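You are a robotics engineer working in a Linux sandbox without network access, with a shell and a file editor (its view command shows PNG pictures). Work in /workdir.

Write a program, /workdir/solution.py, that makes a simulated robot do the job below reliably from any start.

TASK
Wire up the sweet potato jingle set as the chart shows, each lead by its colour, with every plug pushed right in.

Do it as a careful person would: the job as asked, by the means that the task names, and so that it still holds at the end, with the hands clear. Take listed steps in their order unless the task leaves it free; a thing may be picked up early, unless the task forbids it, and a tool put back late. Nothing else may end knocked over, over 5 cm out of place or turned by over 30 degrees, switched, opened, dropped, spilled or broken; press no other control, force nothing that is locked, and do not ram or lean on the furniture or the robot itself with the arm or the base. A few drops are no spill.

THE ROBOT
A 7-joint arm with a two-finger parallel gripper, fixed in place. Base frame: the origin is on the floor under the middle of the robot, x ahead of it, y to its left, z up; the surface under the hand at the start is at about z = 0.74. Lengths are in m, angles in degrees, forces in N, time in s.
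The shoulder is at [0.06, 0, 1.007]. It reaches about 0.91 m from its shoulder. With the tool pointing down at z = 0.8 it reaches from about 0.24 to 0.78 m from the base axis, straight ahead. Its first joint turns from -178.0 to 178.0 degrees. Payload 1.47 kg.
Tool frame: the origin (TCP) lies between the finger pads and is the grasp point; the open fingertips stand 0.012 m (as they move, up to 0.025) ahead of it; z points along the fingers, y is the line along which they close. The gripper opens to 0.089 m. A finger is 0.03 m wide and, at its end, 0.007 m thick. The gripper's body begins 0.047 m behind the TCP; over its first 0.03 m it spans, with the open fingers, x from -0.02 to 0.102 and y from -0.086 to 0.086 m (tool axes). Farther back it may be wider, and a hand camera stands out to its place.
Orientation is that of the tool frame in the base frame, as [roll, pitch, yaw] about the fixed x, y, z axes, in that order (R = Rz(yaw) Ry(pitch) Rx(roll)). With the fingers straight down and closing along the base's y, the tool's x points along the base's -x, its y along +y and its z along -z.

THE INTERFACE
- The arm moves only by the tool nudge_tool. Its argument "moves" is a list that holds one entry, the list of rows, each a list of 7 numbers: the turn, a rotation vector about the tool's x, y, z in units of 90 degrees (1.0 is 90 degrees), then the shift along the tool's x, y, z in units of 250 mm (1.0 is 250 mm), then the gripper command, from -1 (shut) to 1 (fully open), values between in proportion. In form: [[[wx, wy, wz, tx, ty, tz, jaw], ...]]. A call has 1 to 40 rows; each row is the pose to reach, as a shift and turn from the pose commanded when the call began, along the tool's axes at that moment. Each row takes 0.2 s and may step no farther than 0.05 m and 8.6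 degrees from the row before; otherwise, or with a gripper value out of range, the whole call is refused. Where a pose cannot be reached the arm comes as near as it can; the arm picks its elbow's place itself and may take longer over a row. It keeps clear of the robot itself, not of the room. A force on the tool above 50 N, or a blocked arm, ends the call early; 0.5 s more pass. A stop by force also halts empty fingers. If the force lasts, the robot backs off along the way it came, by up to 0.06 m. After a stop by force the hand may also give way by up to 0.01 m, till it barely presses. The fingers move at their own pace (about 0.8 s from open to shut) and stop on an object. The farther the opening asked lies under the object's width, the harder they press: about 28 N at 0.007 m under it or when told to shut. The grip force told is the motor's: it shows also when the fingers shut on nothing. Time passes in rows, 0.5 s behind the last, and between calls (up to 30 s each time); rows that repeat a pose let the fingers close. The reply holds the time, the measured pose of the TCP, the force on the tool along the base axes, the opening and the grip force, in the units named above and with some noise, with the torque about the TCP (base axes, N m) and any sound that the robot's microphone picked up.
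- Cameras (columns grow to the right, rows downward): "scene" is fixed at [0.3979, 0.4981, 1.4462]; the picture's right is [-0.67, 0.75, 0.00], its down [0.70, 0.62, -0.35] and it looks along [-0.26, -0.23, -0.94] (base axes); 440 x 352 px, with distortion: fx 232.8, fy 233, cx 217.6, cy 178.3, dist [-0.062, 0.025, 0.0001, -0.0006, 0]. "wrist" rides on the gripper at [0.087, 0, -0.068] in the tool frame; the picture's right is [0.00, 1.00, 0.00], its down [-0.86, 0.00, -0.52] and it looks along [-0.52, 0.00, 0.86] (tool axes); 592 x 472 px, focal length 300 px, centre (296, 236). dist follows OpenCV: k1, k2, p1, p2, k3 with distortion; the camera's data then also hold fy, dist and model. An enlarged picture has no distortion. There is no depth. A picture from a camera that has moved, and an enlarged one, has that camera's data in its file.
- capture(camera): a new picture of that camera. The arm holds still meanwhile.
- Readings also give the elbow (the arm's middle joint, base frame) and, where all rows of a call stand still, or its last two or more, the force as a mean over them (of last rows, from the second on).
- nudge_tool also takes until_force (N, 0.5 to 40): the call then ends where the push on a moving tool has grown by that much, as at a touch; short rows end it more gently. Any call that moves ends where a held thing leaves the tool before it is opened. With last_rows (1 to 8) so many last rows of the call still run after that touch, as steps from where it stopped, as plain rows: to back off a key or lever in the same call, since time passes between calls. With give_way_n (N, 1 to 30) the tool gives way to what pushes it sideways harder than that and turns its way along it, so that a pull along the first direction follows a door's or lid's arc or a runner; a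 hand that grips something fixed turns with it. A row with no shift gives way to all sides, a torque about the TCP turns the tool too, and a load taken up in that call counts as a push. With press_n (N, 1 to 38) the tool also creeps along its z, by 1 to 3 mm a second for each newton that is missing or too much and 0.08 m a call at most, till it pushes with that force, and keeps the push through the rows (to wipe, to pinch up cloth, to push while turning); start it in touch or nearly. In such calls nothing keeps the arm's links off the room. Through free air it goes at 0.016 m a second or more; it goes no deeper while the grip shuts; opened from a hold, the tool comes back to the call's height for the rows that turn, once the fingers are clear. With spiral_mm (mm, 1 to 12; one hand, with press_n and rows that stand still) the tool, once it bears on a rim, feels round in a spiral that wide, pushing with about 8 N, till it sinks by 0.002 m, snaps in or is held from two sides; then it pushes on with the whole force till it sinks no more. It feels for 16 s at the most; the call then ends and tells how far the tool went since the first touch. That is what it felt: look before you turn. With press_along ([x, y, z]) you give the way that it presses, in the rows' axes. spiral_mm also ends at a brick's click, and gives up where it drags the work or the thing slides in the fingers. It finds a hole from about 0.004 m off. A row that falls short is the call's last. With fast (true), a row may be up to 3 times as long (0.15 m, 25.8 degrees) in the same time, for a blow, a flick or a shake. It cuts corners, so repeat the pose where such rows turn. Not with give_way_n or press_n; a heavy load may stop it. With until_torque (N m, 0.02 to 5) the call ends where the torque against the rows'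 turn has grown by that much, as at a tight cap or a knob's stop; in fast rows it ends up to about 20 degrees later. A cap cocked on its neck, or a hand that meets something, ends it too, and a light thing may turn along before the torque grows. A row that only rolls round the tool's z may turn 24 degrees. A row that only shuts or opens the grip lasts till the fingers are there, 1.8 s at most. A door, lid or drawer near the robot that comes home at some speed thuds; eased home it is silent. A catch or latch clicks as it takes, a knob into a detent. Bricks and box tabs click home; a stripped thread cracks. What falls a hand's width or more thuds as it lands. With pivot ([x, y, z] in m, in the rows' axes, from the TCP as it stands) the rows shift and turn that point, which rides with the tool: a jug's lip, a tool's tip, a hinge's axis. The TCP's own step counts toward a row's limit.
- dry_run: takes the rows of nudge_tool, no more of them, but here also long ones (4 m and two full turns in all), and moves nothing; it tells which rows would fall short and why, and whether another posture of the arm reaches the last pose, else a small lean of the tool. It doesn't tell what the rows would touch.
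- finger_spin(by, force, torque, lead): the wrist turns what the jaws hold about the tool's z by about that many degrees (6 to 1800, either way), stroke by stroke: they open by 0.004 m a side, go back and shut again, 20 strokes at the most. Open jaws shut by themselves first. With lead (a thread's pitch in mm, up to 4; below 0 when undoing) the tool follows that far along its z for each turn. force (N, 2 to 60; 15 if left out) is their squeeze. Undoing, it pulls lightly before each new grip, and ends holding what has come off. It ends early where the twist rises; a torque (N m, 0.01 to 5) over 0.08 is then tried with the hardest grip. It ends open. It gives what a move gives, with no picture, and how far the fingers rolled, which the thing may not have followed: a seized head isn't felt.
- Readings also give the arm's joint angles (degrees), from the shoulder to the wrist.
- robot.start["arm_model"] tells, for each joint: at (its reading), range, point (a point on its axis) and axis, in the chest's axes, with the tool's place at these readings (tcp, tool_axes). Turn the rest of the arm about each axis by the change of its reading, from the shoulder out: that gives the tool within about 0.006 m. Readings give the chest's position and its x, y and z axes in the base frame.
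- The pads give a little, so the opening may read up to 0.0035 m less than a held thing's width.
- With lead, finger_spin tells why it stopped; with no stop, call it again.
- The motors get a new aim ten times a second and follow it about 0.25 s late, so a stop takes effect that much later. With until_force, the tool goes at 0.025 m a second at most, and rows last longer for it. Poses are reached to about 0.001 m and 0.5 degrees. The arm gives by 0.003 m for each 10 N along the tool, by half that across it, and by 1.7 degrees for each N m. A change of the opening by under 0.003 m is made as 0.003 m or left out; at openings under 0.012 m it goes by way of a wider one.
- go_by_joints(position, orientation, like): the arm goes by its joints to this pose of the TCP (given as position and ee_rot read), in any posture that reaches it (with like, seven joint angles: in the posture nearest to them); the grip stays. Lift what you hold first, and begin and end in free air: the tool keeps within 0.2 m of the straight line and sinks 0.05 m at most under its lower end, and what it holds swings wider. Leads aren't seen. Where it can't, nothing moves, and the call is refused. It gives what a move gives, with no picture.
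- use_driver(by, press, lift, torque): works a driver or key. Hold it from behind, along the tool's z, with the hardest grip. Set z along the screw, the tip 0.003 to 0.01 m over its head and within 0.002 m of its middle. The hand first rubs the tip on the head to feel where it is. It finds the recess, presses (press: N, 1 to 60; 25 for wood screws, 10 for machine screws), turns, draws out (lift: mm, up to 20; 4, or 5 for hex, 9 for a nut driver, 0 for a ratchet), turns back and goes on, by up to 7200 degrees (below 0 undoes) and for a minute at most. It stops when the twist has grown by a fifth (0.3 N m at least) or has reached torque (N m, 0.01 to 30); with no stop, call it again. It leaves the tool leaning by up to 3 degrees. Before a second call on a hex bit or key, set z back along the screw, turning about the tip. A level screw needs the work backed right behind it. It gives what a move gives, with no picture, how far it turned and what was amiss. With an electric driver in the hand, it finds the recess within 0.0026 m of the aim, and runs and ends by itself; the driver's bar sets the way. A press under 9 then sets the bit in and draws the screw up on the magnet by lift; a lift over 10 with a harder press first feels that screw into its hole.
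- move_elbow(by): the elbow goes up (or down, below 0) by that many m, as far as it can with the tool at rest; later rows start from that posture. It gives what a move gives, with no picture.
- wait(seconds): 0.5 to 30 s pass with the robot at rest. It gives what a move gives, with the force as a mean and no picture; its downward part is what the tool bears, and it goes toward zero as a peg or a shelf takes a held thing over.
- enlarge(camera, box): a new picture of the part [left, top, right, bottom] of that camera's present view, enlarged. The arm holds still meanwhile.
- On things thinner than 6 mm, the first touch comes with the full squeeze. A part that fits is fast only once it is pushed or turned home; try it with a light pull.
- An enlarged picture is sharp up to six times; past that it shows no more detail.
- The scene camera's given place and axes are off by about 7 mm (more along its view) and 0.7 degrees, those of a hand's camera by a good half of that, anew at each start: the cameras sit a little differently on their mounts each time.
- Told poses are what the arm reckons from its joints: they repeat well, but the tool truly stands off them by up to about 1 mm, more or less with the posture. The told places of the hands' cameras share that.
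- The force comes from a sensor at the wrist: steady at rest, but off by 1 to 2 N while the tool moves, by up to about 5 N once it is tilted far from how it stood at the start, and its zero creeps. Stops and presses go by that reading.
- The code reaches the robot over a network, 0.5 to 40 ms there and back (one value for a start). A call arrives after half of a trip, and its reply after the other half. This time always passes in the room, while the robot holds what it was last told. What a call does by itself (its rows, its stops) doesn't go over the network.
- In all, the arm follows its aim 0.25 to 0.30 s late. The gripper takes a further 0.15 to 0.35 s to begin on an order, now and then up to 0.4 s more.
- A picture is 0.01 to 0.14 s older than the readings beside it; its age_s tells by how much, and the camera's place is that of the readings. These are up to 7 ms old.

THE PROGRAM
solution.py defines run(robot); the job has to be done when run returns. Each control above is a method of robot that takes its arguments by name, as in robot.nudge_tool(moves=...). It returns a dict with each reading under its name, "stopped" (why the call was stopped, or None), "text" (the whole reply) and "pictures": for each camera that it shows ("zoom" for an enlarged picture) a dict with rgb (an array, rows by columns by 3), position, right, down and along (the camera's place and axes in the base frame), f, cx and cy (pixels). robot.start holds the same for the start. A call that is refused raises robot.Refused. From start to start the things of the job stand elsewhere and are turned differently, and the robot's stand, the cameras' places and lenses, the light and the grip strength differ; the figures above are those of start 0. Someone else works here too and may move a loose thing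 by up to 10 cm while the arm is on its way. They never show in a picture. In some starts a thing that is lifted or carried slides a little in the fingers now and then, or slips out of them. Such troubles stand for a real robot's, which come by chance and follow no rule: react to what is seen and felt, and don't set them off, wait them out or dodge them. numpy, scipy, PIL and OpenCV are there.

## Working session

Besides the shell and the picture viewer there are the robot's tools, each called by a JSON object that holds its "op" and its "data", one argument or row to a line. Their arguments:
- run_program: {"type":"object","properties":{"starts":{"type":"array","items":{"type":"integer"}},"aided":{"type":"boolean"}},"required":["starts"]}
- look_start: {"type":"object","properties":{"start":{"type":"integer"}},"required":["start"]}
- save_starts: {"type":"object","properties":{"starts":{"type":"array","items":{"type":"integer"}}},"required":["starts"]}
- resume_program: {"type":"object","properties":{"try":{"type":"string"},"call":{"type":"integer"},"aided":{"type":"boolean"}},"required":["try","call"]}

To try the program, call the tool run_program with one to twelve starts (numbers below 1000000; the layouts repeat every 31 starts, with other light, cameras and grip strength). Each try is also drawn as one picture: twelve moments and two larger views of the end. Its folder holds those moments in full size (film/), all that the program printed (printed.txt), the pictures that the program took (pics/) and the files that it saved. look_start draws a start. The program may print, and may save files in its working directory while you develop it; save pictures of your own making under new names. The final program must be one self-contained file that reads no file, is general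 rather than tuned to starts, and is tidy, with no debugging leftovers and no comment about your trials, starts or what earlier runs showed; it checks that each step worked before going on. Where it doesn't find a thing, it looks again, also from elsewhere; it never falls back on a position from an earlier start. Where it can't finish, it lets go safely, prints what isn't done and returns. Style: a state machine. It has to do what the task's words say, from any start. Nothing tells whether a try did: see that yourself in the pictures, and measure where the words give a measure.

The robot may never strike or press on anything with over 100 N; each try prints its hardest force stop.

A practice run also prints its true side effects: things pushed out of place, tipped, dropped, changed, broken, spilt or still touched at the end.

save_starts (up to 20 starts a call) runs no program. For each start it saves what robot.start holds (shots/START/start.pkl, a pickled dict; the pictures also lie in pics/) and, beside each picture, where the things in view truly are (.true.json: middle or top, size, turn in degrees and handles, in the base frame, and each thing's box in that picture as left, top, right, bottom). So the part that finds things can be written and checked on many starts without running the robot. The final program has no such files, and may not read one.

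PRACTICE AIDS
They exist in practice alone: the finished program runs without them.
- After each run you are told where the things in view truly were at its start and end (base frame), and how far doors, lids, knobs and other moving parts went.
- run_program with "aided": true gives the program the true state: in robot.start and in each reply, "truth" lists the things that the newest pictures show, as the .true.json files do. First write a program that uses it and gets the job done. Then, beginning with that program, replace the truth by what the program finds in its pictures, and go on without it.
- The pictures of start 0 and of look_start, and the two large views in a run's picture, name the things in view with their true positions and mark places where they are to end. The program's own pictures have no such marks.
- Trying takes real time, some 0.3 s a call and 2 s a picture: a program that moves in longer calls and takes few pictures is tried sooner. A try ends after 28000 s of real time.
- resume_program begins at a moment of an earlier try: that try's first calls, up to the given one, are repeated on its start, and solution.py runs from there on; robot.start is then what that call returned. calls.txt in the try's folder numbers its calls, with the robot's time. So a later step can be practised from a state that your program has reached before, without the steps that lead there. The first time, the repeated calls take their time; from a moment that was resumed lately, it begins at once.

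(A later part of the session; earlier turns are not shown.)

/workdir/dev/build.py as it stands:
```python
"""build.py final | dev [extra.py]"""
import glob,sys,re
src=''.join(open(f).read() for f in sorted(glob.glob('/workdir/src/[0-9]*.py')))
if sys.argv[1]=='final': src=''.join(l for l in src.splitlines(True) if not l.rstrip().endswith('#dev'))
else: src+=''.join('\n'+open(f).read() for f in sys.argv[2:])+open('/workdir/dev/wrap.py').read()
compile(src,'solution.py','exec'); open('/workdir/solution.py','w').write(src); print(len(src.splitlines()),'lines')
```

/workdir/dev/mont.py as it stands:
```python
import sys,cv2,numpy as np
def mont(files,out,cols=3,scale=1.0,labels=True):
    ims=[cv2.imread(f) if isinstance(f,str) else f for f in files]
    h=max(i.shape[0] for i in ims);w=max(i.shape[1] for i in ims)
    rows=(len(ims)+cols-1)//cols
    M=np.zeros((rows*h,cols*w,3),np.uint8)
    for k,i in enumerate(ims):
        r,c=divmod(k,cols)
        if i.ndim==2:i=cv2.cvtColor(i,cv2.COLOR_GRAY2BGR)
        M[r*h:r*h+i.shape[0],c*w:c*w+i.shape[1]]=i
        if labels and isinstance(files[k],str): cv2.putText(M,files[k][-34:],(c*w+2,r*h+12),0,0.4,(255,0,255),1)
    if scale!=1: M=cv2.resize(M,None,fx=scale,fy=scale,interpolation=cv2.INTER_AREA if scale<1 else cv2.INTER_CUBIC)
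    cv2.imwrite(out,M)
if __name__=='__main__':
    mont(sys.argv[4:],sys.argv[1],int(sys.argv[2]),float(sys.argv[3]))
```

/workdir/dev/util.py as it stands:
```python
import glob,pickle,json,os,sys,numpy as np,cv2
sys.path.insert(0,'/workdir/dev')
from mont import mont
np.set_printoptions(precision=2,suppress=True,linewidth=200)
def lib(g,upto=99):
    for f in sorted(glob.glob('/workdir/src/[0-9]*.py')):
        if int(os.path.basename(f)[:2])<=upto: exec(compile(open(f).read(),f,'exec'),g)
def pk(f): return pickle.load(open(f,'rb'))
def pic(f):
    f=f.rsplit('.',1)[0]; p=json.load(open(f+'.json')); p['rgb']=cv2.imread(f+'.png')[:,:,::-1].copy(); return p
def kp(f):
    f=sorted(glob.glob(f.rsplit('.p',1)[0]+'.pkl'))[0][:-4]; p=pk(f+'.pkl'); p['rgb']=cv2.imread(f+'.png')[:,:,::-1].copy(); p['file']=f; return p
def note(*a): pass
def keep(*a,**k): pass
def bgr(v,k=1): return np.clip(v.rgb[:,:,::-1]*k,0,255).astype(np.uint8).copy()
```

```bash
cd /workdir && for d in runs/02[2-5]_*; do echo $d; sed -E 's/ q( -?[0-9]+){7}//; s/t[0-9]+\/[0-9]+//' $d/log.txt | cut -c1-130; done
```

```text
runs/022_start17
== aim
  #2  0.4114 0.5132 0.7948 a 45 3 0 F -0 0 -0 w14.0 
   [pic k001_held_red]
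> held red [0.4168 0.5185 0.774 ] a 45 -0.1 -0 q2.21 ch [ 0.8 -0.   1.   0.7  0.5] 
! ring [11.2  0.  -0. ] [-0.8  0.6  0. ]
== enter
  #4  0.4202 0.5229 0.7944 a 45 3 0 F -0 0 -0 w14.0 until_force=5 
  #5  0.4236 0.5266 0.7937 a 45 3 0 F -1 1 0 w14.0 until_force=5 stopped in row 6: the force on the tool changed by as much as was
! touch [-8.1  0.3 -1.1] [ 0. -0.  0.] [-0.  0.  0.] False
  #6  0.4255 0.5289 0.7948 a 45 3 -1 F -1 0 -0 w14.0 press_n=10 spiral_mm=5 stopped in row 4: it sank and bears again, or is held 
! spiral [-5.2  0.3 -0.1] [-0. -0. -0.] [-0. -0.  0.] False
== push
  #7  0.4255 0.5288 0.7948 a 45 3 -0 F -9 -1 4 w14.0 
  #8  0.4259 0.5287 0.7946 a 45 3 0 F -14 -2 5 w14.0 
  #9  0.4262 0.5289 0.7949 a 45 3 0 F -19 -2 7 w14.0 
  #10  0.4264 0.5294 0.7948 a 45 3 -0 F -22 -3 7 w14.0 
  #11  0.4293 0.5321 0.7948 a 45 3 -0 F -16 -2 4 w14.0  heard: snap
! pushed [-0.1 -0.2 -1.4] [-0. -0. -0.] [-16.  -2.   4.] True
  #12  0.4292 0.5319 0.7946 a 45 3 0 F -3 -1 -6 w14.0 
== release
  #13  0.4292 0.5319 0.7945 a 45 3 0 F -1 0 -0 w28.0 
  #14  0.4236 0.5265 0.8387 a 45 4 0 F -0 0 -0 w28.0 
   [pic k002_seat_red]
> seat red [0.4347 0.5374 0.774 ] a 45 0.1 0 q1.00 ch [ 0.9  0.1  0.   0.2 -0.1  0.   0.1]  gap 0.1
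runs/023_start16
== aim
  #2  0.3747 0.4044 0.7934 a 45 3 12 F -0 0 -0 w14.0 
   [pic k001_held_blue]
> held blue [0.3769 0.4129 0.7729] a 45 0.1 12 q2.07 ch [ 0.2 -0.   1.   0.4  0.6] 
! ring [32.6  0.  -0. ] [-0.5  0.4  0. ]
== enter
  #4  0.3814 0.4122 0.7940 a 45 3 12 F -1 0 -0 w14.0 until_force=5 
  #5  0.3862 0.4169 0.7941 a 45 3 12 F -0 -0 -0 w14.0 until_force=5 stopped in row 6: the force on the tool changed by as much as 
! touch [-10.5   0.2   0.2] [-0. -0. 12.] [ 0. -0. -0.] False
== push
  #6  0.3864 0.4171 0.7940 a 45 3 12 F -6 -0 2 w14.0 
  #7  0.3873 0.4177 0.7942 a 45 3 12 F -10 -1 4 w14.0 
  #8  0.3897 0.4203 0.7936 a 45 3 12 F -8 -1 4 w14.0 
  #9  0.3900 0.4206 0.7938 a 45 3 12 F -12 -2 6 w14.0 
  #10  0.3905 0.4210 0.7941 a 45 3 12 F -15 -2 5 w14.0 
  #11  0.3906 0.4214 0.7941 a 44 3 12 F -18 -2 6 w14.0 
  #12  0.3911 0.4217 0.7938 a 45 3 12 F -21 -2 6 w14.0 
  #13  0.3915 0.4221 0.7941 a 45 2 12 F -23 -2 4 w14.0 
  #14  0.3939 0.4247 0.7940 a 45 3 12 F -17 -1 -2 w14.0  heard: snap
! pushed [ 0.5  0.2 -1.9] [-0. -0. 12.] [-16.  -1.  -2.] True
  #15  0.3938 0.4246 0.7939 a 44 3 12 F -3 0 -10 w14.0 
== release
  #16  0.3938 0.4246 0.7940 a 44 3 12 F -0 -0 -0 w28.0 
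  #17  0.3901 0.4200 0.8422 a 45 5 12 F -1 -0 -0 w28.0 
   [pic k002_seat_blue]
> seat blue [0.396  0.4324 0.774 ] a 45 -0.0 11 q1.00 ch [ 1.4 -0.  -0.  -0.8  0.  -0.1  0. ]  gap -0.4
runs/024_start21
== aim
  #2  0.5652 0.3466 0.8011 a 45 15 -0 F 0 0 0 w14.1 
   [pic k001_held_blue]
> held blue [0.5705 0.3517 0.7743] a 45 8.9 -0 q1.64 ch [-3.2  9.   0.9  0.   0.9] err -2.6 0.1 2.7 h-1.0 tilt120
! ring [0.6 0.1 0.2] None
== enter
  #4  0.5797 0.3599 0.8017 a 45 6 0 F 0 0 -0 w14.1 until_force=5 
  #5  0.5827 0.3625 0.8020 a 45 6 0 F -1 -0 0 w14.1 until_force=5 stopped in row 5: the force on the tool changed by as much as wa
! touch [-12.7  -0.5   0.5] [0. 0. 0.] [-1. -0.  0.] False
  #6  0.5852 0.3664 0.7978 a 45 4 -0 F -1 -0 0 w14.1 press_n=10 spiral_mm=5 stopped in row 4: it sank and bears again, or is held 
! spiral [-9.   0.2 -4.3] [-0. -2. -0.] [-1. -0.  0.] False
== push
  #7  0.5850 0.3660 0.7975 a 45 5 -0 F -7 0 3 w14.1 
  #8  0.5852 0.3662 0.7972 a 45 6 0 F -12 2 5 w14.1 
  #9  0.5852 0.3664 0.7972 a 45 6 0 F -20 2 8 w14.1 
  #10  0.5857 0.3669 0.7969 a 45 6 -0 F -22 3 8 w14.1 
  #11  0.5866 0.3677 0.7967 a 45 5 -0 F -24 3 7 w14.1 
  #12  0.5871 0.3680 0.7965 a 45 6 0 F -26 3 5 w14.1 
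  #13  0.5878 0.3688 0.7964 a 45 6 0 F -27 3 3 w14.1 
  #14  0.5879 0.3689 0.7964 a 45 6 0 F -26 2 -2 w14.1 
  #15  0.5893 0.3703 0.7974 a 45 6 -0 F -25 2 -4 w14.1 
  #16  0.5924 0.3730 0.8009 a 45 6 0 F -23 1 -4 w14.1 
  #17  0.5927 0.3733 0.8011 a 45 6 -0 F -33 3 2 w14.1 
  #18  0.5926 0.3732 0.8011 a 45 6 -0 F -39 3 6 w14.1 
! pushed [ 1.6 -0.3  1.9] [ 0. -0. -0.] [-39.   3.   6.] False
  #19  0.5920 0.3726 0.8006 a 45 8 -0 F -13 0 -0 w14.1 
  #20  0.5922 0.3727 0.8008 a 45 7 -0 F -7 0 -2 w14.1 
  #21  0.5923 0.3729 0.8009 a 45 7 0 F -3 -1 -1 w14.1 
   [pic k002_held_blue]
> held blue [0.5885 0.3692 0.7755] a 45 -17.4 0 q1.95 ch [ -8.8 -18.    1.    0.    1. ] err -0.2 -0.2 3.8 h-0.0 tilt96
== withdraw
  #23  0.5727 0.3553 0.8017 a 45 24 -0 F -0 -0 0 w14.1 
runs/025_start23
== aim
  #2  0.2770 0.5684 0.7973 a 45 13 -0 F -0 0 0 w13.9 
   [pic k001_held_green]
> held green [0.2838 0.5751 0.7744] a 45 4.3 -0 q1.32 ch [-0.5  4.5  1.   0.9  0.4] 
! ring [28.2  0.   0. ] [-0.1 -0.1  0. ]
== enter
  #4  0.2872 0.5775 0.7972 a 45 9 -0 F -0 0 0 w13.9 until_force=5 
  #5  0.2910 0.5818 0.7976 a 45 9 -0 F -0 0 0 w13.9 until_force=5 stopped in row 6: the force on the tool changed by as much as wa
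! touch [-10.9   0.1   0.2] [-0.  0. -0.] [-0. -0.  0.] False
== push
  #6  0.2915 0.5816 0.7978 a 45 8 0 F -6 -1 4 w13.9 
  #7  0.2920 0.5823 0.7977 a 45 8 0 F -10 -2 5 w13.9 
  #8  0.2941 0.5848 0.7977 a 45 8 -0 F -7 -1 4 w13.9 
  #9  0.2945 0.5852 0.7978 a 45 8 -0 F -11 -1 4 w13.9 
  #10  0.2954 0.5853 0.7978 a 45 8 0 F -15 -3 6 w13.9 
  #11  0.2956 0.5858 0.7978 a 45 8 -0 F -19 -4 7 w13.9 
  #12  0.2958 0.5863 0.7978 a 45 8 0 F -21 -4 7 w13.9 
  #13  0.2986 0.5891 0.7978 a 45 8 -0 F -16 -3 2 w13.9  heard: snap
! pushed [-0.6  0.3 -1.9] [ 0. -0. -0.] [-16.  -3.   2.] True
  #14  0.2987 0.5888 0.7977 a 45 9 0 F -2 1 -6 w13.9 
== release
  #15  0.2987 0.5888 0.7977 a 45 8 0 F -0 0 0 w28.1 
  #16  0.2929 0.5835 0.8428 a 45 10 0 F -0 0 0 w28.1 
   [pic k002_seat_green]
> seat green [0.3044 0.5948 0.774 ] a 45 0.1 0 q1.00 ch [ 0.9 -0.1  0.   0.5 -0.1  0.2 -0. ]  gap 0.1
```

```bash
cd /workdir && python3 dev/build.py dev
```

```text
1591 lines
```

{"op": "run_program", "data": {
  "starts": [89,73,69,71,80,92,62,64,65,66,67,68]
}}

```text
start 89: the program ran to its end; ended at 161 s after 80 calls; force stops 0; side effects: none; picture: runs/026_start89/film.png
truly, at the start (base frame, m): red lead middle [0.135, 0.679, 0.743]; red plug middle [0.217, 0.559, 0.747], turned -135.0 degrees; red plug middle [0.254, 0.596, 0.747], turned -135.0 degrees; green lead middle [0.538, 0.346, 0.743]; green plug middle [0.422, 0.435, 0.747], turned 42.0 degrees; green plug middle [0.46, 0.47, 0.747], turned 42.0 degrees; blue lead middle [0.223, 0.593, 0.744]; blue plug middle [0.295, 0.466, 0.747], turned -140.0 degrees; blue plug middle [0.335, 0.499, 0.747], turned -140.0 degrees; yellow lead middle [0.412, 0.194, 0.742]; yellow plug middle [0.365, 0.331,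 0.747], turned 9.0 degrees; yellow plug middle [0.417, 0.338, 0.747], turned 9.0 degrees
truly, at the end (base frame, m): red lead middle [0.135, 0.679, 0.743]; red plug middle [0.217, 0.559, 0.747], turned -135.0 degrees; red plug middle [0.254, 0.596, 0.747], turned -135.0 degrees; green lead middle [0.538, 0.346, 0.743]; green plug middle [0.422, 0.435, 0.747], turned 42.0 degrees; green plug middle [0.46, 0.47, 0.747], turned 42.0 degrees; blue lead middle [0.223, 0.593, 0.744]; blue plug middle [0.295, 0.466, 0.747], turned -140.0 degrees; blue plug middle [0.335, 0.499, 0.747], turned -140.0 degrees; yellow lead middle [0.412, 0.194, 0.742]; yellow plug middle [0.365, 0.331, 0.747], turned 9.0 degrees; yellow plug middle [0.417, 0.338, 0.747], turned 9.0 degrees
Not done: the set and its chart were not found, so no lead is plugged in.

start 73: the program ran to its end; ended at 920 s after 380 calls; force stops 0; side effects: none; picture: runs/026_start73/film.png
truly, at the start (base frame, m): red lead middle [0.263, 0.42, 0.743]; red plug middle [0.369, 0.37, 0.747], turned -136.0 degrees; red plug middle [0.407, 0.405, 0.747], turned -136.0 degrees; green lead middle [0.508, 0.189, 0.743]; green plug middle [0.421, 0.308, 0.747], turned 26.0 degrees; green plug middle [0.468, 0.33, 0.747], turned 26.0 degrees; blue lead middle [0.237, 0.549, 0.743]; blue plug middle [0.315, 0.425, 0.747], turned -137.0 degrees; blue plug middle [0.354, 0.46, 0.747], turned -137.0 degrees; yellow lead middle [0.385, 0.225, 0.743]; yellow plug middle [0.256, 0.291, 0.747], turned 53.0 degrees; yellow plug middle [0.288, 0.332, 0.747], turned 53.0 degrees
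truly, at the end (base frame, m): red lead middle [0.242, 0.5, 0.753]; red plug middle [0.397, 0.499, 0.775], turned -45.0 degrees; red plug middle [0.205, 0.693, 0.774], turned -45.0 degrees; green lead middle [0.264, 0.448, 0.77]; green plug middle [0.305, 0.595, 0.774], turned -45.0 degrees; green plug middle [0.434, 0.468, 0.774], turned 135.0 degrees; blue lead middle [0.426, 0.285, 0.763]; blue plug middle [0.467, 0.433, 0.774], turned 138.0 degrees; blue plug middle [0.596, 0.306, 0.774], turned 135.0 degrees; yellow lead middle [0.508, 0.213, 0.759]; yellow plug middle [0.5, 0.398, 0.774], turned -51.0 degrees; yellow plug middle [0.692, 0.205, 0.774], turned -46.0 degrees

start 69: the program ran to its end; ended at 900 s after 402 calls; force stops 0; side effects: none; picture: runs/026_start69/film.png
truly, at the start (base frame, m): red lead middle [0.147, 0.447, 0.743]; red plug middle [0.175, 0.305, 0.747], turned -159.0 degrees; red plug middle [0.223, 0.324, 0.747], turned -159.0 degrees; green lead middle [0.462, 0.172, 0.743]; green plug middle [0.371, 0.287, 0.747], turned 28.0 degrees; green plug middle [0.417, 0.312, 0.747], turned 28.0 degrees; blue lead middle [0.257, 0.598, 0.764]; blue plug middle [0.255, 0.459, 0.747], turned -172.0 degrees; blue plug middle [0.307, 0.466, 0.747], turned -172.0 degrees; yellow lead middle [0.389, 0.218, 0.744]; yellow plug middle [0.29, 0.285, 0.747], turned 78.0 degrees; yellow plug middle [0.301, 0.336, 0.747], turned 78.0 degrees
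truly, at the end (base frame, m): red lead middle [0.164, 0.495, 0.763]; red plug middle [0.328, 0.5, 0.775], turned -45.0 degrees; red plug middle [0.135, 0.693, 0.774], turned -44.0 degrees; green lead middle [0.21, 0.443, 0.759]; green plug middle [0.363, 0.467, 0.774], turned -45.0 degrees; green plug middle [0.235, 0.596, 0.775], turned -44.0 degrees; blue lead middle [0.432, 0.304, 0.759]; blue plug middle [0.396, 0.433, 0.774], turned -46.0 degrees; blue plug middle [0.524, 0.305, 0.774], turned -45.0 degrees; yellow lead middle [0.43, 0.233, 0.751]; yellow plug middle [0.429, 0.398, 0.773], turned -44.0 degrees; yellow plug middle [0.622, 0.205, 0.774], turned -45.0 degrees

start 71: the program ran to its end; ended at 989 s after 411 calls; force stops 0; side effects: none; picture: runs/026_start71/film.png
truly, at the start (base frame, m): red lead middle [0.188, 0.384, 0.743]; red plug middle [0.301, 0.292, 0.747], turned -119.0 degrees; red plug middle [0.326, 0.338, 0.747], turned -119.0 degrees; green lead middle [0.586, 0.259, 0.743]; green plug middle [0.446, 0.305, 0.747], turned 62.0 degrees; green plug middle [0.471, 0.35, 0.747], turned 62.0 degrees; blue lead middle [0.282, 0.56, 0.743]; blue plug middle [0.315, 0.422, 0.747], turned -165.0 degrees; blue plug middle [0.366, 0.436, 0.747], turned -165.0 degrees; yellow lead middle [0.507, 0.098, 0.743]; yellow plug middle [0.38, 0.166, 0.747], turned 51.0 degrees; yellow plug middle [0.412, 0.207, 0.747], turned 51.0 degrees
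truly, at the end (base frame, m): red lead middle [0.263, 0.467, 0.754]; red plug middle [0.24, 0.657, 0.774], turned -45.0 degrees; red plug middle [0.434, 0.465, 0.773], turned 40.0 degrees; green lead middle [0.301, 0.406, 0.765]; green plug middle [0.341, 0.56, 0.774], turned -44.0 degrees; green plug middle [0.468, 0.432, 0.774], turned -41.0 degrees; blue lead middle [0.487, 0.226, 0.752]; blue plug middle [0.631, 0.271, 0.774], turned -45.0 degrees; blue plug middle [0.503, 0.399, 0.774], turned -45.0 degrees; yellow lead middle [0.553, 0.177, 0.767]; yellow plug middle [0.535, 0.362, 0.774], turned 135.0 degrees; yellow plug middle [0.728, 0.17, 0.774], turned -45.0 degrees

start 80: the program ran to its end; ended at 804 s after 352 calls; force stops 0; side effects: none; picture: runs/026_start80/film.png
truly, at the start (base frame, m): red lead middle [0.049, 0.506, 0.743]; red plug middle [0.123, 0.381, 0.747], turned -139.0 degrees; red plug middle [0.162, 0.415, 0.747], turned -139.0 degrees; green lead middle [0.373, 0.377, 0.743]; green plug middle [0.247, 0.442, 0.747], turned 62.0 degrees; green plug middle [0.271, 0.487, 0.747], turned 62.0 degrees; blue lead middle [0.122, 0.667, 0.743]; blue plug middle [0.166, 0.536, 0.747], turned -165.0 degrees; blue plug middle [0.216, 0.549, 0.747], turned -165.0 degrees; yellow lead middle [0.314, 0.185, 0.743]; yellow plug middle [0.204, 0.278, 0.747], turned 39.0 degrees; yellow plug middle [0.244, 0.311, 0.747], turned 39.0 degrees
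truly, at the end (base frame, m): red lead middle [0.071, 0.58, 0.754]; red plug middle [0.256, 0.57, 0.774], turned -45.0 degrees; red plug middle [0.064, 0.764, 0.774], turned -45.0 degrees; green lead middle [0.122, 0.518, 0.752]; green plug middle [0.164, 0.666, 0.774], turned -45.0 degrees; green plug middle [0.292, 0.538, 0.774], turned -45.0 degrees; blue lead middle [0.313, 0.329, 0.753]; blue plug middle [0.454, 0.376, 0.774], turned -45.0 degrees; blue plug middle [0.326, 0.504, 0.774], turned -44.0 degrees; yellow lead middle [0.369, 0.284, 0.752]; yellow plug middle [0.358, 0.468, 0.774], turned -44.0 degrees; yellow plug middle [0.552, 0.276, 0.774], turned -46.0 degrees

start 92: the program ran to its end; ended at 805 s after 343 calls; force stops 0; side effects: none; picture: runs/026_start92/film.png
truly, at the start (base frame, m): red lead middle [0.099, 0.515, 0.743]; red plug middle [0.219, 0.434, 0.747], turned -114.0 degrees; red plug middle [0.24, 0.482, 0.747], turned -114.0 degrees; green lead middle [0.589, 0.186, 0.743]; green plug middle [0.501, 0.304, 0.747], turned 26.0 degrees; green plug middle [0.548, 0.327, 0.747], turned 26.0 degrees; blue lead middle [0.311, 0.513, 0.743]; blue plug middle [0.424, 0.415, 0.747], turned -112.0 degrees; blue plug middle [0.443, 0.464, 0.747], turned -112.0 degrees; yellow lead middle [0.426, 0.28, 0.743]; yellow plug middle [0.296, 0.343, 0.747], turned 54.0 degrees; yellow plug middle [0.327, 0.385, 0.747], turned 54.0 degrees
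truly, at the end (base frame, m): red lead middle [0.253, 0.54, 0.753]; red plug middle [0.434, 0.536, 0.774], turned -45.0 degrees; red plug middle [0.24, 0.728, 0.774], turned -44.0 degrees; green lead middle [0.296, 0.498, 0.774]; green plug middle [0.341, 0.631, 0.774], turned -45.0 degrees; green plug middle [0.469, 0.503, 0.774], turned 135.0 degrees; blue lead middle [0.479, 0.306, 0.759]; blue plug middle [0.631, 0.341, 0.774], turned -45.0 degrees; blue plug middle [0.503, 0.469, 0.774], turned 135.0 degrees; yellow lead middle [0.548, 0.247, 0.757]; yellow plug middle [0.536, 0.434, 0.774], turned -44.0 degrees; yellow plug middle [0.728, 0.24, 0.774], turned -45.0 degrees

start 62: the program ran to its end; ended at 818 s after 358 calls; force stops 0; side effects: none; picture: runs/026_start62/film.png
truly, at the start (base frame, m): red lead middle [0.062, 0.629, 0.743]; red plug middle [0.109, 0.493, 0.747], turned -151.0 degrees; red plug middle [0.155, 0.518, 0.747], turned -151.0 degrees; green lead middle [0.548, 0.313, 0.743]; green plug middle [0.419, 0.359, 0.747], turned 75.0 degrees; green plug middle [0.433, 0.41, 0.747], turned 75.0 degrees; blue lead middle [0.16, 0.653, 0.743]; blue plug middle [0.253, 0.539, 0.747], turned -131.0 degrees; blue plug middle [0.287, 0.578, 0.747], turned -131.0 degrees; yellow lead middle [0.462, 0.134, 0.743]; yellow plug middle [0.365, 0.241, 0.747], turned 32.0 degrees; yellow plug middle [0.41, 0.269, 0.747], turned 32.0 degrees
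truly, at the end (base frame, m): red lead middle [0.141, 0.582, 0.755]; red plug middle [0.328, 0.571, 0.775], turned -45.0 degrees; red plug middle [0.135, 0.764, 0.773], turned -44.0 degrees; green lead middle [0.189, 0.522, 0.757]; green plug middle [0.235, 0.667, 0.774], turned -45.0 degrees; green plug middle [0.362, 0.538, 0.774], turned -19.0 degrees; blue lead middle [0.374, 0.335, 0.764]; blue plug middle [0.525, 0.376, 0.774], turned -45.0 degrees; blue plug middle [0.397, 0.505, 0.774], turned 135.0 degrees; yellow lead middle [0.44, 0.284, 0.752]; yellow plug middle [0.43, 0.469, 0.774], turned -45.0 degrees; yellow plug middle [0.622, 0.276, 0.773], turned -46.0 degrees

start 64: the program ran to its end; ended at 980 s after 429 calls; force stops 0; side effects: none; picture: runs/026_start64/film.png
truly, at the start (base frame, m): red lead middle [0.007, 0.515, 0.743]; red plug middle [0.092, 0.398, 0.747], turned -134.0 degrees; red plug middle [0.128, 0.436, 0.747], turned -134.0 degrees; green lead middle [0.445, 0.229, 0.743]; green plug middle [0.322, 0.309, 0.747], turned 47.0 degrees; green plug middle [0.357, 0.347, 0.747], turned 47.0 degrees; blue lead middle [0.111, 0.616, 0.743]; blue plug middle [0.15, 0.48, 0.747], turned -163.0 degrees; blue plug middle [0.2, 0.495, 0.747], turned -163.0 degrees; yellow lead middle [0.285, 0.22, 0.743]; yellow plug middle [0.191, 0.331, 0.747], turned 30.0 degrees; yellow plug middle [0.236, 0.357, 0.747], turned 30.0 degrees
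truly, at the end (base frame, m): red lead middle [0.11, 0.542, 0.754]; red plug middle [0.293, 0.536, 0.774], turned -45.0 degrees; red plug middle [0.1, 0.729, 0.774], turned -45.0 degrees; green lead middle [0.149, 0.508, 0.77]; green plug middle [0.2, 0.631, 0.774], turned -33.0 degrees; green plug middle [0.328, 0.503, 0.774], turned 62.0 degrees; blue lead middle [0.334, 0.303, 0.767]; blue plug middle [0.49, 0.342, 0.774], turned -45.0 degrees; blue plug middle [0.362, 0.469, 0.774], turned 135.0 degrees; yellow lead middle [0.389, 0.273, 0.756]; yellow plug middle [0.394, 0.434, 0.774], turned -46.0 degrees; yellow plug middle [0.586, 0.241, 0.774], turned -48.0 degrees

start 65: the program ran to its end; ended at 950 s after 423 calls; force stops 0; side effects: none; picture: runs/026_start65/film.png
truly, at the start (base frame, m): red lead middle [-0.003, 0.479, 0.742]; red plug middle [0.135, 0.433, 0.747], turned -98.0 degrees; red plug middle [0.142, 0.485, 0.747], turned -98.0 degrees; green lead middle [0.517, 0.224, 0.743]; green plug middle [0.388, 0.284, 0.747], turned 64.0 degrees; green plug middle [0.411, 0.33, 0.747], turned 64.0 degrees; blue lead middle [0.16, 0.559, 0.743]; blue plug middle [0.216, 0.423, 0.747], turned -148.0 degrees; blue plug middle [0.26, 0.451, 0.747], turned -148.0 degrees; yellow lead middle [0.397, 0.203, 0.743]; yellow plug middle [0.298, 0.291, 0.747], turned 57.0 degrees; yellow plug middle [0.326, 0.335, 0.747], turned 57.0 degrees
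truly, at the end (base frame, m): red lead middle [0.142, 0.51, 0.753]; red plug middle [0.327, 0.5, 0.774], turned -46.0 degrees; red plug middle [0.135, 0.693, 0.774], turned -45.0 degrees; green lead middle [0.219, 0.438, 0.756]; green plug middle [0.363, 0.468, 0.774], turned -45.0 degrees; green plug middle [0.235, 0.596, 0.774], turned -44.0 degrees; blue lead middle [0.364, 0.297, 0.773]; blue plug middle [0.397, 0.434, 0.774], turned 132.0 degrees; blue plug middle [0.525, 0.306, 0.774], turned -45.0 degrees; yellow lead middle [0.442, 0.219, 0.767]; yellow plug middle [0.43, 0.398, 0.774], turned 135.0 degrees; yellow plug middle [0.622, 0.205, 0.774], turned -45.0 degrees

start 66: the program ran to its end; ended at 812 s after 342 calls; force stops 0; side effects: none; picture: runs/026_start66/film.png
truly, at the start (base frame, m): red lead middle [0.148, 0.589, 0.743]; red plug middle [0.192, 0.451, 0.747], turned -152.0 degrees; red plug middle [0.238, 0.476, 0.747], turned -152.0 degrees; green lead middle [0.608, 0.268, 0.743]; green plug middle [0.476, 0.333, 0.747], turned 54.0 degrees; green plug middle [0.506, 0.375, 0.747], turned 54.0 degrees; blue lead middle [0.322, 0.585, 0.743]; blue plug middle [0.384, 0.457, 0.747], turned -153.0 degrees; blue plug middle [0.43, 0.481, 0.747], turned -153.0 degrees; yellow lead middle [0.486, 0.268, 0.743]; yellow plug middle [0.347, 0.309, 0.747], turned 63.0 degrees; yellow plug middle [0.371, 0.356, 0.747], turned 63.0 degrees
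truly, at the end (base frame, m): red lead middle [0.213, 0.58, 0.752]; red plug middle [0.398, 0.571, 0.774], turned -45.0 degrees; red plug middle [0.205, 0.763, 0.774], turned -44.0 degrees; green lead middle [0.263, 0.524, 0.767]; green plug middle [0.306, 0.666, 0.774], turned -45.0 degrees; green plug middle [0.433, 0.538, 0.774], turned 135.0 degrees; blue lead middle [0.451, 0.331, 0.765]; blue plug middle [0.595, 0.376, 0.774], turned -45.0 degrees; blue plug middle [0.467, 0.504, 0.774], turned 135.0 degrees; yellow lead middle [0.509, 0.285, 0.753]; yellow plug middle [0.5, 0.468, 0.774], turned -45.0 degrees; yellow plug middle [0.693, 0.276, 0.774], turned -46.0 degrees

start 67: the program ran to its end; ended at 821 s after 349 calls; force stops 0; side effects: none; picture: runs/026_start67/film.png
truly, at the start (base frame, m): red lead middle [0.138, 0.495, 0.743]; red plug middle [0.249, 0.402, 0.747], turned -120.0 degrees; red plug middle [0.274, 0.447, 0.747], turned -120.0 degrees; green lead middle [0.593, 0.224, 0.743]; green plug middle [0.485, 0.324, 0.747], turned 37.0 degrees; green plug middle [0.527, 0.355, 0.747], turned 37.0 degrees; blue lead middle [0.38, 0.556, 0.743]; blue plug middle [0.419, 0.43, 0.747], turned -175.0 degrees; blue plug middle [0.47, 0.435, 0.747], turned -175.0 degrees; yellow lead middle [0.508, 0.164, 0.743]; yellow plug middle [0.399, 0.258, 0.747], turned 39.0 degrees; yellow plug middle [0.44, 0.291, 0.747], turned 39.0 degrees
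truly, at the end (base frame, m): red lead middle [0.251, 0.542, 0.757]; red plug middle [0.434, 0.536, 0.774], turned -45.0 degrees; red plug middle [0.241, 0.729, 0.774], turned -45.0 degrees; green lead middle [0.295, 0.51, 0.776]; green plug middle [0.341, 0.631, 0.774], turned -45.0 degrees; green plug middle [0.469, 0.503, 0.774], turned 135.0 degrees; blue lead middle [0.497, 0.291, 0.758]; blue plug middle [0.631, 0.341, 0.774], turned -45.0 degrees; blue plug middle [0.503, 0.469, 0.774], turned -46.0 degrees; yellow lead middle [0.546, 0.248, 0.763]; yellow plug middle [0.536, 0.433, 0.774], turned 136.0 degrees; yellow plug middle [0.728, 0.24, 0.774], turned -46.0 degrees

start 68: the program ran to its end; ended at 1533 s after 613 calls; force stops 0; side effects: none; picture: runs/026_start68/film.png
truly, at the start (base frame, m): red lead middle [0.109, 0.475, 0.741]; red plug middle [0.229, 0.393, 0.747], turned -114.0 degrees; red plug middle [0.25, 0.441, 0.747], turned -114.0 degrees; green lead middle [0.498, 0.341, 0.743]; green plug middle [0.378, 0.425, 0.747], turned 45.0 degrees; green plug middle [0.415, 0.462, 0.747], turned 45.0 degrees; blue lead middle [0.286, 0.658, 0.743]; blue plug middle [0.334, 0.533, 0.747], turned -167.0 degrees; blue plug middle [0.385, 0.545, 0.747], turned -167.0 degrees; yellow lead middle [0.439, 0.167, 0.743]; yellow plug middle [0.337, 0.27, 0.747], turned 35.0 degrees; yellow plug middle [0.38, 0.299, 0.747], turned 35.0 degrees
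truly, at the end (base frame, m): red lead middle [0.242, 0.566, 0.762]; red plug middle [0.398, 0.57, 0.774], turned -45.0 degrees; red plug middle [0.206, 0.764, 0.774], turned -44.0 degrees; green lead middle [0.273, 0.504, 0.756]; green plug middle [0.306, 0.666, 0.774], turned -45.0 degrees; green plug middle [0.434, 0.538, 0.774], turned -45.0 degrees; blue lead middle [0.428, 0.356, 0.754]; blue plug middle [0.468, 0.505, 0.774], turned 135.0 degrees; blue plug middle [0.595, 0.376, 0.774], turned -45.0 degrees; yellow lead middle [0.508, 0.286, 0.752]; yellow plug middle [0.5, 0.469, 0.774], turned -45.0 degrees; yellow plug middle [0.692, 0.276, 0.774], turned -46.0 degrees
```

```bash
cd /workdir && cp -r src dev/src_026; grep -av '^  #' runs/026_start89/log.txt | cut -c1-150; cat src/32_sockets.py src/20_calibration.py
```

```text
== find_leads
leads [296, 250, 75, 52]
middle [0.3203 0.5279 0.    ]
leads [335, 406, 102, 509]
middle [0.3248 0.494  0.    ]
== calibrate
mount [-3.7262  2.5974 -2.578  -0.4087 -0.042   0.0625]
== survey
   [pic k001_u]
   [pic k002_u]
   [pic k003_u]
   [pic k004_battery]
battery True [0.2147 0.7747 0.774 ] 45.1
   [pic k005_sensor]
sensor True [0.3137 0.6754 0.774 ] 45.1
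   [pic k006_player]
player False [0.4776 0.5453 0.774 ] 44.9
   [pic k007_player]
player False [0.4776 0.5453 0.774 ] 44.9
   [pic k008_player]
player False [0.4776 0.5453 0.774 ] 44.9
   [pic k009_u]
   [pic k010_u]
   [pic k011_battery]
battery True [0.2148 0.7743 0.774 ] 45.2
   [pic k012_sensor]
sensor True [0.3138 0.6755 0.774 ] 45.0
   [pic k013_player]
player False [0.4856 0.5493 0.774 ] 45.0
   [pic k014_player]
player False [0.4856 0.5493 0.774 ] 45.0
   [pic k015_player]
player False [0.4856 0.5493 0.774 ] 45.0
   [pic k016_u]
   [pic k017_u]
   [pic k018_battery]
battery True [0.2147 0.7741 0.774 ] 45.0
   [pic k019_sensor]
sensor True [0.3139 0.6753 0.774 ] 45.0
   [pic k020_player]
player False [0.4856 0.5533 0.774 ] 45.0
   [pic k021_player]
player False [0.4856 0.5533 0.774 ] 45.0
   [pic k022_player]
player False [0.4856 0.5533 0.774 ] 45.0
== finish


def face_image(view, name, centre, heading, across, heights):
    """The named map on an upright plane through centre: one row for each height above it."""
    points = centre + heights[:, None, None] * UP + across[:, None] * way(heading + 90)
    return view.look_up(name, points), points


def find_ring(view, centre, heading, radius, reach, surround=0.01):
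    """The mouth of the socket near centre, or None: a dark spot in a lighter ring on a plain face."""
    cell = 0.0002
    steps = np.arange(-reach - surround, reach + surround, cell)
    grey, points = face_image(view, "grey", centre, heading, steps, steps)
    light = cv2.GaussianBlur(np.log(np.nan_to_num(grey) + 0.1), (0, 0), 1.0)
    middle = cv2.GaussianBlur(light, (0, 0), radius / cell / 3)
    rises = np.array([ndimage.shift(light, way(angle)[:2] * (radius - 0.0001) / cell, order=1, mode="nearest")
                      - middle for angle in range(0, 360, 20)])
    distance = np.linalg.norm(grid(*[np.arange(-surround, surround + cell / 2, cell)] * 2), axis=1)
    around = ((distance > radius + 0.0012) & (distance < surround)).reshape(2 * round(surround / cell) + 1, -1)
    clutter = mean_under(np.abs(light - middle), around) + 0.005
    score = np.minimum(np.sort(rises, 0)[2], 0.5) / clutter * (np.abs(points - centre).max(2) < reach)
    find_ring.dbg = score.max(), clutter.ravel()[np.argmax(score)], (score * (np.linalg.norm(points - points.reshape(-1, 3)[np.argmax(score)], axis=2) > .004)).max()  #dev
    if score.max() < 7.0:
        return None
    near = np.linalg.norm(points - points.reshape(-1, 3)[np.argmax(score)], axis=2) < 0.002
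    strength = rises.mean(0) * near
    weight = np.maximum(strength - 0.85 * strength.max(), 0.0)
    return view.on_level(view.project(np.tensordot(weight, points, 2) / weight.sum()), SOCKET_Z)


def face_heading(view, unit):
    """The heading at which the edges and the lettering of a face lie most nearly level."""
    across = np.arange(0.005 - unit.width / 2, unit.width / 2 - 0.005, 0.0005)
    heights = np.arange(-0.04, 0.035, 0.00025)
    headings = unit.heading + np.arange(-12, 12.1, 0.25)
    sharpness = []
    for heading in headings:
        grey, _ = face_image(view, "grey", unit.face, heading, across, heights)
        lead, _ = face_image(view, "lead", unit.face, heading, across, heights)
        plain = cv2.dilate(np.nan_to_num(lead), np.ones((13, 5))) < 0.6
        sharpness.append((np.nansum(np.gradient(grey, axis=0) * plain, 1) ** 2).sum())
    return float(headings[np.argmax(ndimage.gaussian_filter1d(sharpness, 2.0))])


def refine_unit(view, unit, reach=0.022):
    """Sets the unit's face and heading from a near view of its sockets; tells whether they showed."""
    mouths = {index: find_ring(view, unit.socket(index), unit.heading, radius, reach)
              for index, radius in enumerate(unit.rings)}
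    mouths = {index: mouth for index, mouth in mouths.items() if mouth is not None}
    if len(mouths) < min(len(unit.rings), 3):
        return False
    if len(mouths) > 1:
        pitch = np.polyfit(list(mouths), np.array(list(mouths.values())), 1)[0]
        unit.pitch = np.linalg.norm(pitch)  #dev
        if abs(np.linalg.norm(pitch) - SOCKET_PITCH) > 0.002:
            return False
        unit.heading = heading_of(pitch) + 90.0
    shifts = np.array([mouth - unit.socket(index) for index, mouth in mouths.items()])
    unit.face = unit.face + shifts.mean(0)
    if len(mouths) == 1:
        unit.heading = face_heading(view, unit)
    return np.ptp(shifts, axis=0).max() < 0.003


def read_chart(view, player):
    """The colours of the chart's lines from the top down, or None where they don't all show."""
    across, heights = np.arange(-0.16, 0.16, 0.002), np.arange(-0.1, 0.22, 0.002)
    lines = []
    for colour in COLOURS:
        image, _ = face_image(view, colour, player.face + way(player.heading) * 0.19, player.heading,
                              across, heights)
        bars = cv2.morphologyEx(cv2.dilate(np.nan_to_num(image), np.ones((7, 1))), cv2.MORPH_OPEN, np.ones((1, 35)))
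        labels, count = ndimage.label(bars > 0.12)
        if count == 0:
            return None
        strongest = 1 + np.argmax(ndimage.sum(bars, labels, range(1, count + 1)))
        lines.append((*ndimage.center_of_mass(labels == strongest), colour))
    rows, columns, colours = zip(*sorted(lines, reverse=True))
    gaps = -np.diff(rows)
    return colours if gaps.min() > max(8, 0.5 * gaps.max()) and np.ptp(columns) < 30 else None


# ---------------------------------------------------------------- the hand's camera

def edge_offsets(view, inside, edges, reach):
    """Finds model edges (point, direction, outward side) in a picture.

    Gives the found pixel places, the outward normals there and which edges were found.
    """
    uv = view.project(edges[:, 0])
    along = view.project(edges[:, 0] + edges[:, 1] * 1e-3) - uv
    normals = along[:, ::-1] * [1, -1] / np.linalg.norm(along, axis=1, keepdims=True)
    outward = view.project(edges[:, 0] + edges[:, 2] * 1e-3) - uv
    normals *= np.sign((outward * normals).sum(1, keepdims=True))
    offsets = find_edges(inside, view.rgb, uv, normals, reach)
    found = np.isfinite(offsets)
    return (uv + normals * offsets[:, None])[found], normals[found], found


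def finger_edges(view, opening):
    """Points on the outline of the two fingers, each with its direction and outward side."""
    wide = opening > 0.05
    tip, pad = (9.8 if wide else 22.7), opening * 500.0
    lines = [((15.9, pad + 3, tip), (15.9, pad + 6, tip), (0, 0, 1), 4),
             ((15.9, pad + 7, tip - 3), (15.9, pad + 7, tip - 11), (0, 1, 0), 6),
             ((9, pad, tip + 1), (-10, pad, tip + 1), (0, -1, 0), 8),
             ((-14.4, pad, tip - 6), (-14.4, pad, tip - 30), (0, -1, 0), 8),
             ((7.8, pad + 14, tip - 13), (7.8, pad + 14, tip - 25), (0, 1, 0), 8)]
    if not wide:
        lines.append(((7.8, pad + 8.3, tip - 8.9), (7.8, pad + 13, tip - 8.9), (0, 0, 1), 3))
    edges = np.array([(point * 1e-3, np.subtract(end, start) / 20.0, side)
                      for start, end, side, count in lines for point in np.linspace(start, end, count)])
    edges = np.concatenate([edges, edges * [1, -1, 1]]) @ view.tool_axes.T
    edges[:, 0] += view.tcp
    return edges


def fit_mount(shots):
    """The camera's error from (view, opening) pairs, or None where the fingers don't show well."""
    spread = np.array([3.0, 3.0, 5.0, 0.3, 0.3, 0.3])
    models = [(view, finger_edges(view, opening)) for view, opening in shots]
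    shifts = grid(np.arange(-10, 11), np.arange(-10, 11), np.arange(-16, 17, 1.5))
    score = 0.0
    for view, edges in models:
        view.set_mount(np.zeros(6))
        points = edges[:, 0] - (shifts @ view.axes.T * 1e-3)[:, None]
        score += (view.look_up("finger", points - edges[:, 2] * 0.001, 0.0)
                  - view.look_up("finger", points + edges[:, 2] * 0.001, 0.0)).sum(1)
    mount = np.r_[shifts[np.argmax(score)], 0.0, 0.0, 0.0]
    for reach in (10, 5, 3):
        seen = []
        for view, edges in models:
            view.set_mount(mount)
            uv, normals, found = edge_offsets(view, view.map("finger"), edges, reach)
            seen.append((view, edges[found, 0], uv, normals))

        def misfit(trial):
            parts = []
            for view, points, uv, normals in seen:
                view.set_mount(trial)
                parts.append(((view.project(points) - uv) * normals).sum(1) * 2000.0 / view.f)
            return np.concatenate(parts + [trial / spread])

        result = least_squares(misfit, mount, loss="soft_l1", max_nfev=20)
        mount = result.x
    matched = (np.abs(result.fun[:-6]) < 3.0).sum()
    return mount if matched > 0.65 * sum(len(edges) for _, edges in models) else None
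```

```bash
cd /workdir && python3 dev/ev.py runs/026_* | sed 's/seat1.00:/s/g'; python3 dev/land.py -b runs/026_* 2>/dev/null | sort -k2,2 -s | cut -c10- | sed 's/spot //; s/err //' | paste - - - 
```

```text
## runs/026_start62
REVIEW s0.9 s-0.3 s-0.0 seat.88:-0.3 s1.3 s-0.5 s-0.7 s-0.2 FINISH
## runs/026_start64
k047 green top.77 5/86 sens hov1.00 DRAG#278 DRAG#280 PUT_DOWN DRAG#282
k051 green top1.00 0/192 sens hov1.00 LEAVE
k055 green top.72 36/98 LEAVE
k058 TUG green LAY_OUT
REVIEW seat.98:-0.6 s-1.1 s0.7 seat.86:0.4 s0.6 s-0.1 s-0.1 seat.84:-0.3 FINISH
## runs/026_start65
k047 blue top.90 14/122 LEAVE
k050 blue top.87 15/156 LEAVE
k053 TUG blue LAY_OUT
k056 blue top1.00 0/0 spea hov1.00 LEAVE
k060 blue top1.00 0/0 spea hov1.00 h1.10:0.8 ring[-0.7 -0.2] T-9./2N P5.5/-27N h.94:-8.8 s3.2 RESEAT P-0.4/-11N* s-0.4
REVIEW s0.2 s-0.1 s0.3 seat.88:0.2 s0.1 s1.0 s-1.2 seat.90:-0.4 FINISH
## runs/026_start66
REVIEW s1.4 s0.8 s1.9 seat.90:0.7 s-0.5 s0.1 s0.9 s1.0 FINISH
## runs/026_start67
REVIEW s1.4 s-0.2 s0.4 seat.90:-0.5 s-0.5 s-0.3 s0.7 seat.88:-0.1 FINISH
## runs/026_start68
k047 TUG blue DRAG#269 LAY_OUT
k050 blue top.95 15/165 LEAVE
k053 TUG blue LAY_OUT
k062 blue top1.00 0/0 play hov1.00 LEAVE
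k066 UNPLUG h1.76:0.8 h1.74:0.2 ring[-0.2 0.1] T-4.4/1N P0.9/-10N* s-0.5
k071 blue top1.00 0/243 play hov.98 LEAVE
k075 UNPLUG h1.80:-0.5 h1.32:-2.5 ring[0.3 -0.3] T-15.7/0N S-7.2/-1N P-2.7/-22N* s-0.0
k080 blue top1.00 0/0 play hov1.00 LEAVE
k084 UNPLUG h1.69:-0.8 h1.25:-2.8 ring[0.2 0.3] T-17.5/-0N S-8.5/-0N P-4.9/-20N* s1.1
k089 blue top1.00 0/96 play hov1.00 LEAVE
k093 UNPLUG h1.48:-1.5 h1.35:-2.8 ring[-0.2 -0.1] T-16.6/-0N S-8./-1N P-4.2/-22N* s1.0
REVIEW s0.8 s1.2 s-0.6 seat.94:-0.7 s0.8 s1.4 s0.8 seat.98:-0.9 FINISH
## runs/026_start69
k011 blue top1.00 0/0 spea LEAVE
k050 TUG blue LAY_OUT
REVIEW s0.8 s1.4 seat.88:1.8 seat.98:0.7 s1.1 s-0.4 s-0.2 seat.94:-0.3 FINISH
## runs/026_start71
k053 red top.53 5/230 LEAVE
k056 UNPLUG h2.17:1.5 h2.54:0. ring[-0.2 -0.] T-5.7/-0N P1.1/-9N* s-1.4
k061 red top.92 0/108 play hov.70 LEAVE
REVIEW s-3.2 s-2.7 s-1.0 s-2.8 s-1.8 s-1.6 s-2.6 s-2.4 FINISH
## runs/026_start73
k047 blue top.90 15/126 LEAVE
k050 blue top.92 15/191 LEAVE
k053 TUG blue LAY_OUT
REVIEW s0.8 s-0.0 s0.7 s1.0 s0.1 s0.3 s1.0 s1.5 FINISH
## runs/026_start80
REACH#253 k047 red top1.00 0/0 batt hov1.00 h2.18:0.5 ring[0.4 -0.3] T-6./-1N P0.8/-16N* s-0.4
REVIEW s-0.4 s0.6 s0.8 s0.6 s0.8 s0.6 s-0.2 s0.4 FINISH
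## runs/026_start89
## runs/026_start92
REVIEW s1.3 s0.9 s-1.0 seat.88:0.3 s0.1 s-0.2 s0.2 s1.3 FINISH
62 b -0.18 0.02 -0.023 0.004 h95 	64 b -0.18 0.02 -0.019 0.011 h105 	65 b -0.20 0.01 -0.027 0.019 h105 
66 b -0.18 0.02 -0.018 0.012 h105 	67 b -0.18 0.02 -0.009 0.015 h95 	68 b -0.20 0.01 -0.013 0.030 h125 BAD
68 b -0.11 0.14 -0.057 0.061 h125 BAD	68 b -0.23 -0.03 -0.007 0.020 h135 BAD	68 b -0.21 0.11 -0.009 0.019 h135 BAD
68 b -0.16 0.08 -0.018 0.007 h125 	69 b -0.18 0.03 -0.023 0.006 h145 	71 b -0.14 0.16 0.005 0.014 h85 
73 b -0.18 0.03 -0.011 0.032 h135 	80 b -0.12 0.13 -0.012 0.039 h55 	92 b -0.11 0.16 -0.092 0.056 h85 
62 g -0.18 -0.08 -0.006 0.017 h-95 	64 g -0.19 -0.01 -0.011 0.019 h-95 	65 g -0.22 0.01 -0.013 0.019 h-85 
66 g -0.22 0.01 -0.017 0.004 h-105 	67 g -0.18 -0.03 -0.021 0.002 h-95 	68 g -0.18 -0.08 -0.006 0.006 h-85 
69 g -0.22 0.02 -0.016 0.012 h-105 	71 g -0.18 -0.09 -0.012 0.007 h-95 	73 g -0.18 -0.02 -0.014 0.007 h-95 
80 g -0.18 -0.08 0.000 0.008 h-85 	92 g -0.11 -0.08 -0.048 0.012 h-85 	62 r -0.18 -0.00 -0.002 0.021 h-65 
64 r -0.18 0.00 -0.022 0.048 h-95 	65 r -0.18 0.03 -0.021 0.034 h-85 	66 r -0.18 0.12 -0.025 -0.008 h-85 
67 r -0.18 0.12 -0.026 -0.010 h-85 	68 r -0.18 0.12 -0.024 -0.007 h-85 	69 r -0.18 0.12 -0.021 -0.015 h-75 
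71 r -0.18 0.00 -0.004 0.168 h-45 BAD	71 r -0.18 0.11 -0.036 0.068 h-165 BAD	73 r -0.18 0.03 0.010 0.010 h-105 
80 r -0.18 0.00 -0.019 0.053 h-95 	92 r -0.20 0.12 -0.020 -0.010 h-85 	62 y -0.18 -0.12 -0.017 0.013 h85 
64 y -0.18 -0.04 -0.015 0.032 h85 	65 y -0.18 -0.08 -0.035 0.003 h85 	66 y -0.18 0.00 -0.017 0.051 h85 
67 y -0.18 -0.12 -0.035 0.012 h95 	68 y -0.19 -0.05 -0.010 0.027 h85 	69 y -0.18 -0.12 -0.005 0.003 h95 
71 y -0.18 -0.12 -0.034 0.008 h95 	73 y -0.19 -0.04 -0.010 0.029 h95 	80 y -0.18 -0.09 -0.014 0.020 h85 
92 y -0.18 -0.02 -0.007 0.024 h95 		
```

```bash
cd /workdir && d=runs/026_start89; python3 dev/mont.py /tmp/m.png 3 0.9 $d/k001_u.png $d/k002_u.png $d/k003_u.png $d/k006_player.png $d/k007_player.png $d/k008_player.png; python3 - <<'E'
import sys; sys.path.insert(0,'/workdir/dev')
from util import *
import re
# rough vs. fine places over all logged runs
R={}
for d in sorted(glob.glob('/workdir/runs/0[12]*')):
    if not os.path.exists(d+'/log.txt') or int(d.split('/')[-1][:3])<14: continue
    L=open(d+'/log.txt').read().split('\n')
    for i,l in enumerate(L):
        m=re.match(r'(\w+) (True|False) \[(.*)\]',l)
        if m:
            p=pk(d+'/'+re.search(r'pic (\w+)',L[i-1]).group(1)+'.pkl')
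            if m.group(2)=='False': print(d[-11:],m.group(1),'fail'); continue
            e=np.array(p['face'])-np.array(m.group(3).split(),float); R.setdefault(m.group(1),[]).append(((e[0]+e[1])*707,(e[1]-e[0])*707))
for k,v in R.items(): v=np.array(v); print(k,len(v),v.mean(0),v.min(0),v.max(0))
print(pk('/workdir/runs/026_start89/k001_u.pkl')['gain'])
E
ls shots | wc -l; ls dev
```

```text
026_start89 player fail
026_start89 player fail
026_start89 player fail
026_start89 player fail
026_start89 player fail
026_start89 player fail
026_start89 player fail
026_start89 player fail
026_start89 player fail
battery 64 [-4.26 -2.13] [-15.92 -11.13] [1.15 4.13]
sensor 64 [-3.45 -0.09] [-14.64  -5.36] [1.7  5.62]
player 61 [1.34 0.13] [ -3.05 -13.54] [17.92 11.77]
speaker 61 [-2.4   0.37] [-5.86 -4.97] [2.09 5.48]
lantern 61 [-2.12  1.64] [-9.18 -4.36] [2.24 7.64]
[0.88 0.88 0.82]
31
ba.py
base.py
bp.py
build.py
ed.py
ev.py
fing.py
geo.py
geo2.py
land.py
lg.sh
lv.py
mont.py
ov.py
pushes.py
resume_aim.py
src_018
src_020
src_021
src_026
t_bias.py
t_cal.py
t_cross.py
t_cross2.py
t_held.py
t_model.py
t_order.py
t_pinch.py
t_plug.py
t_sock.py
t_tilt.py
t_units.py
util.py
wrap.py
x_hoist.py
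x_push.py
x_survey.py
```

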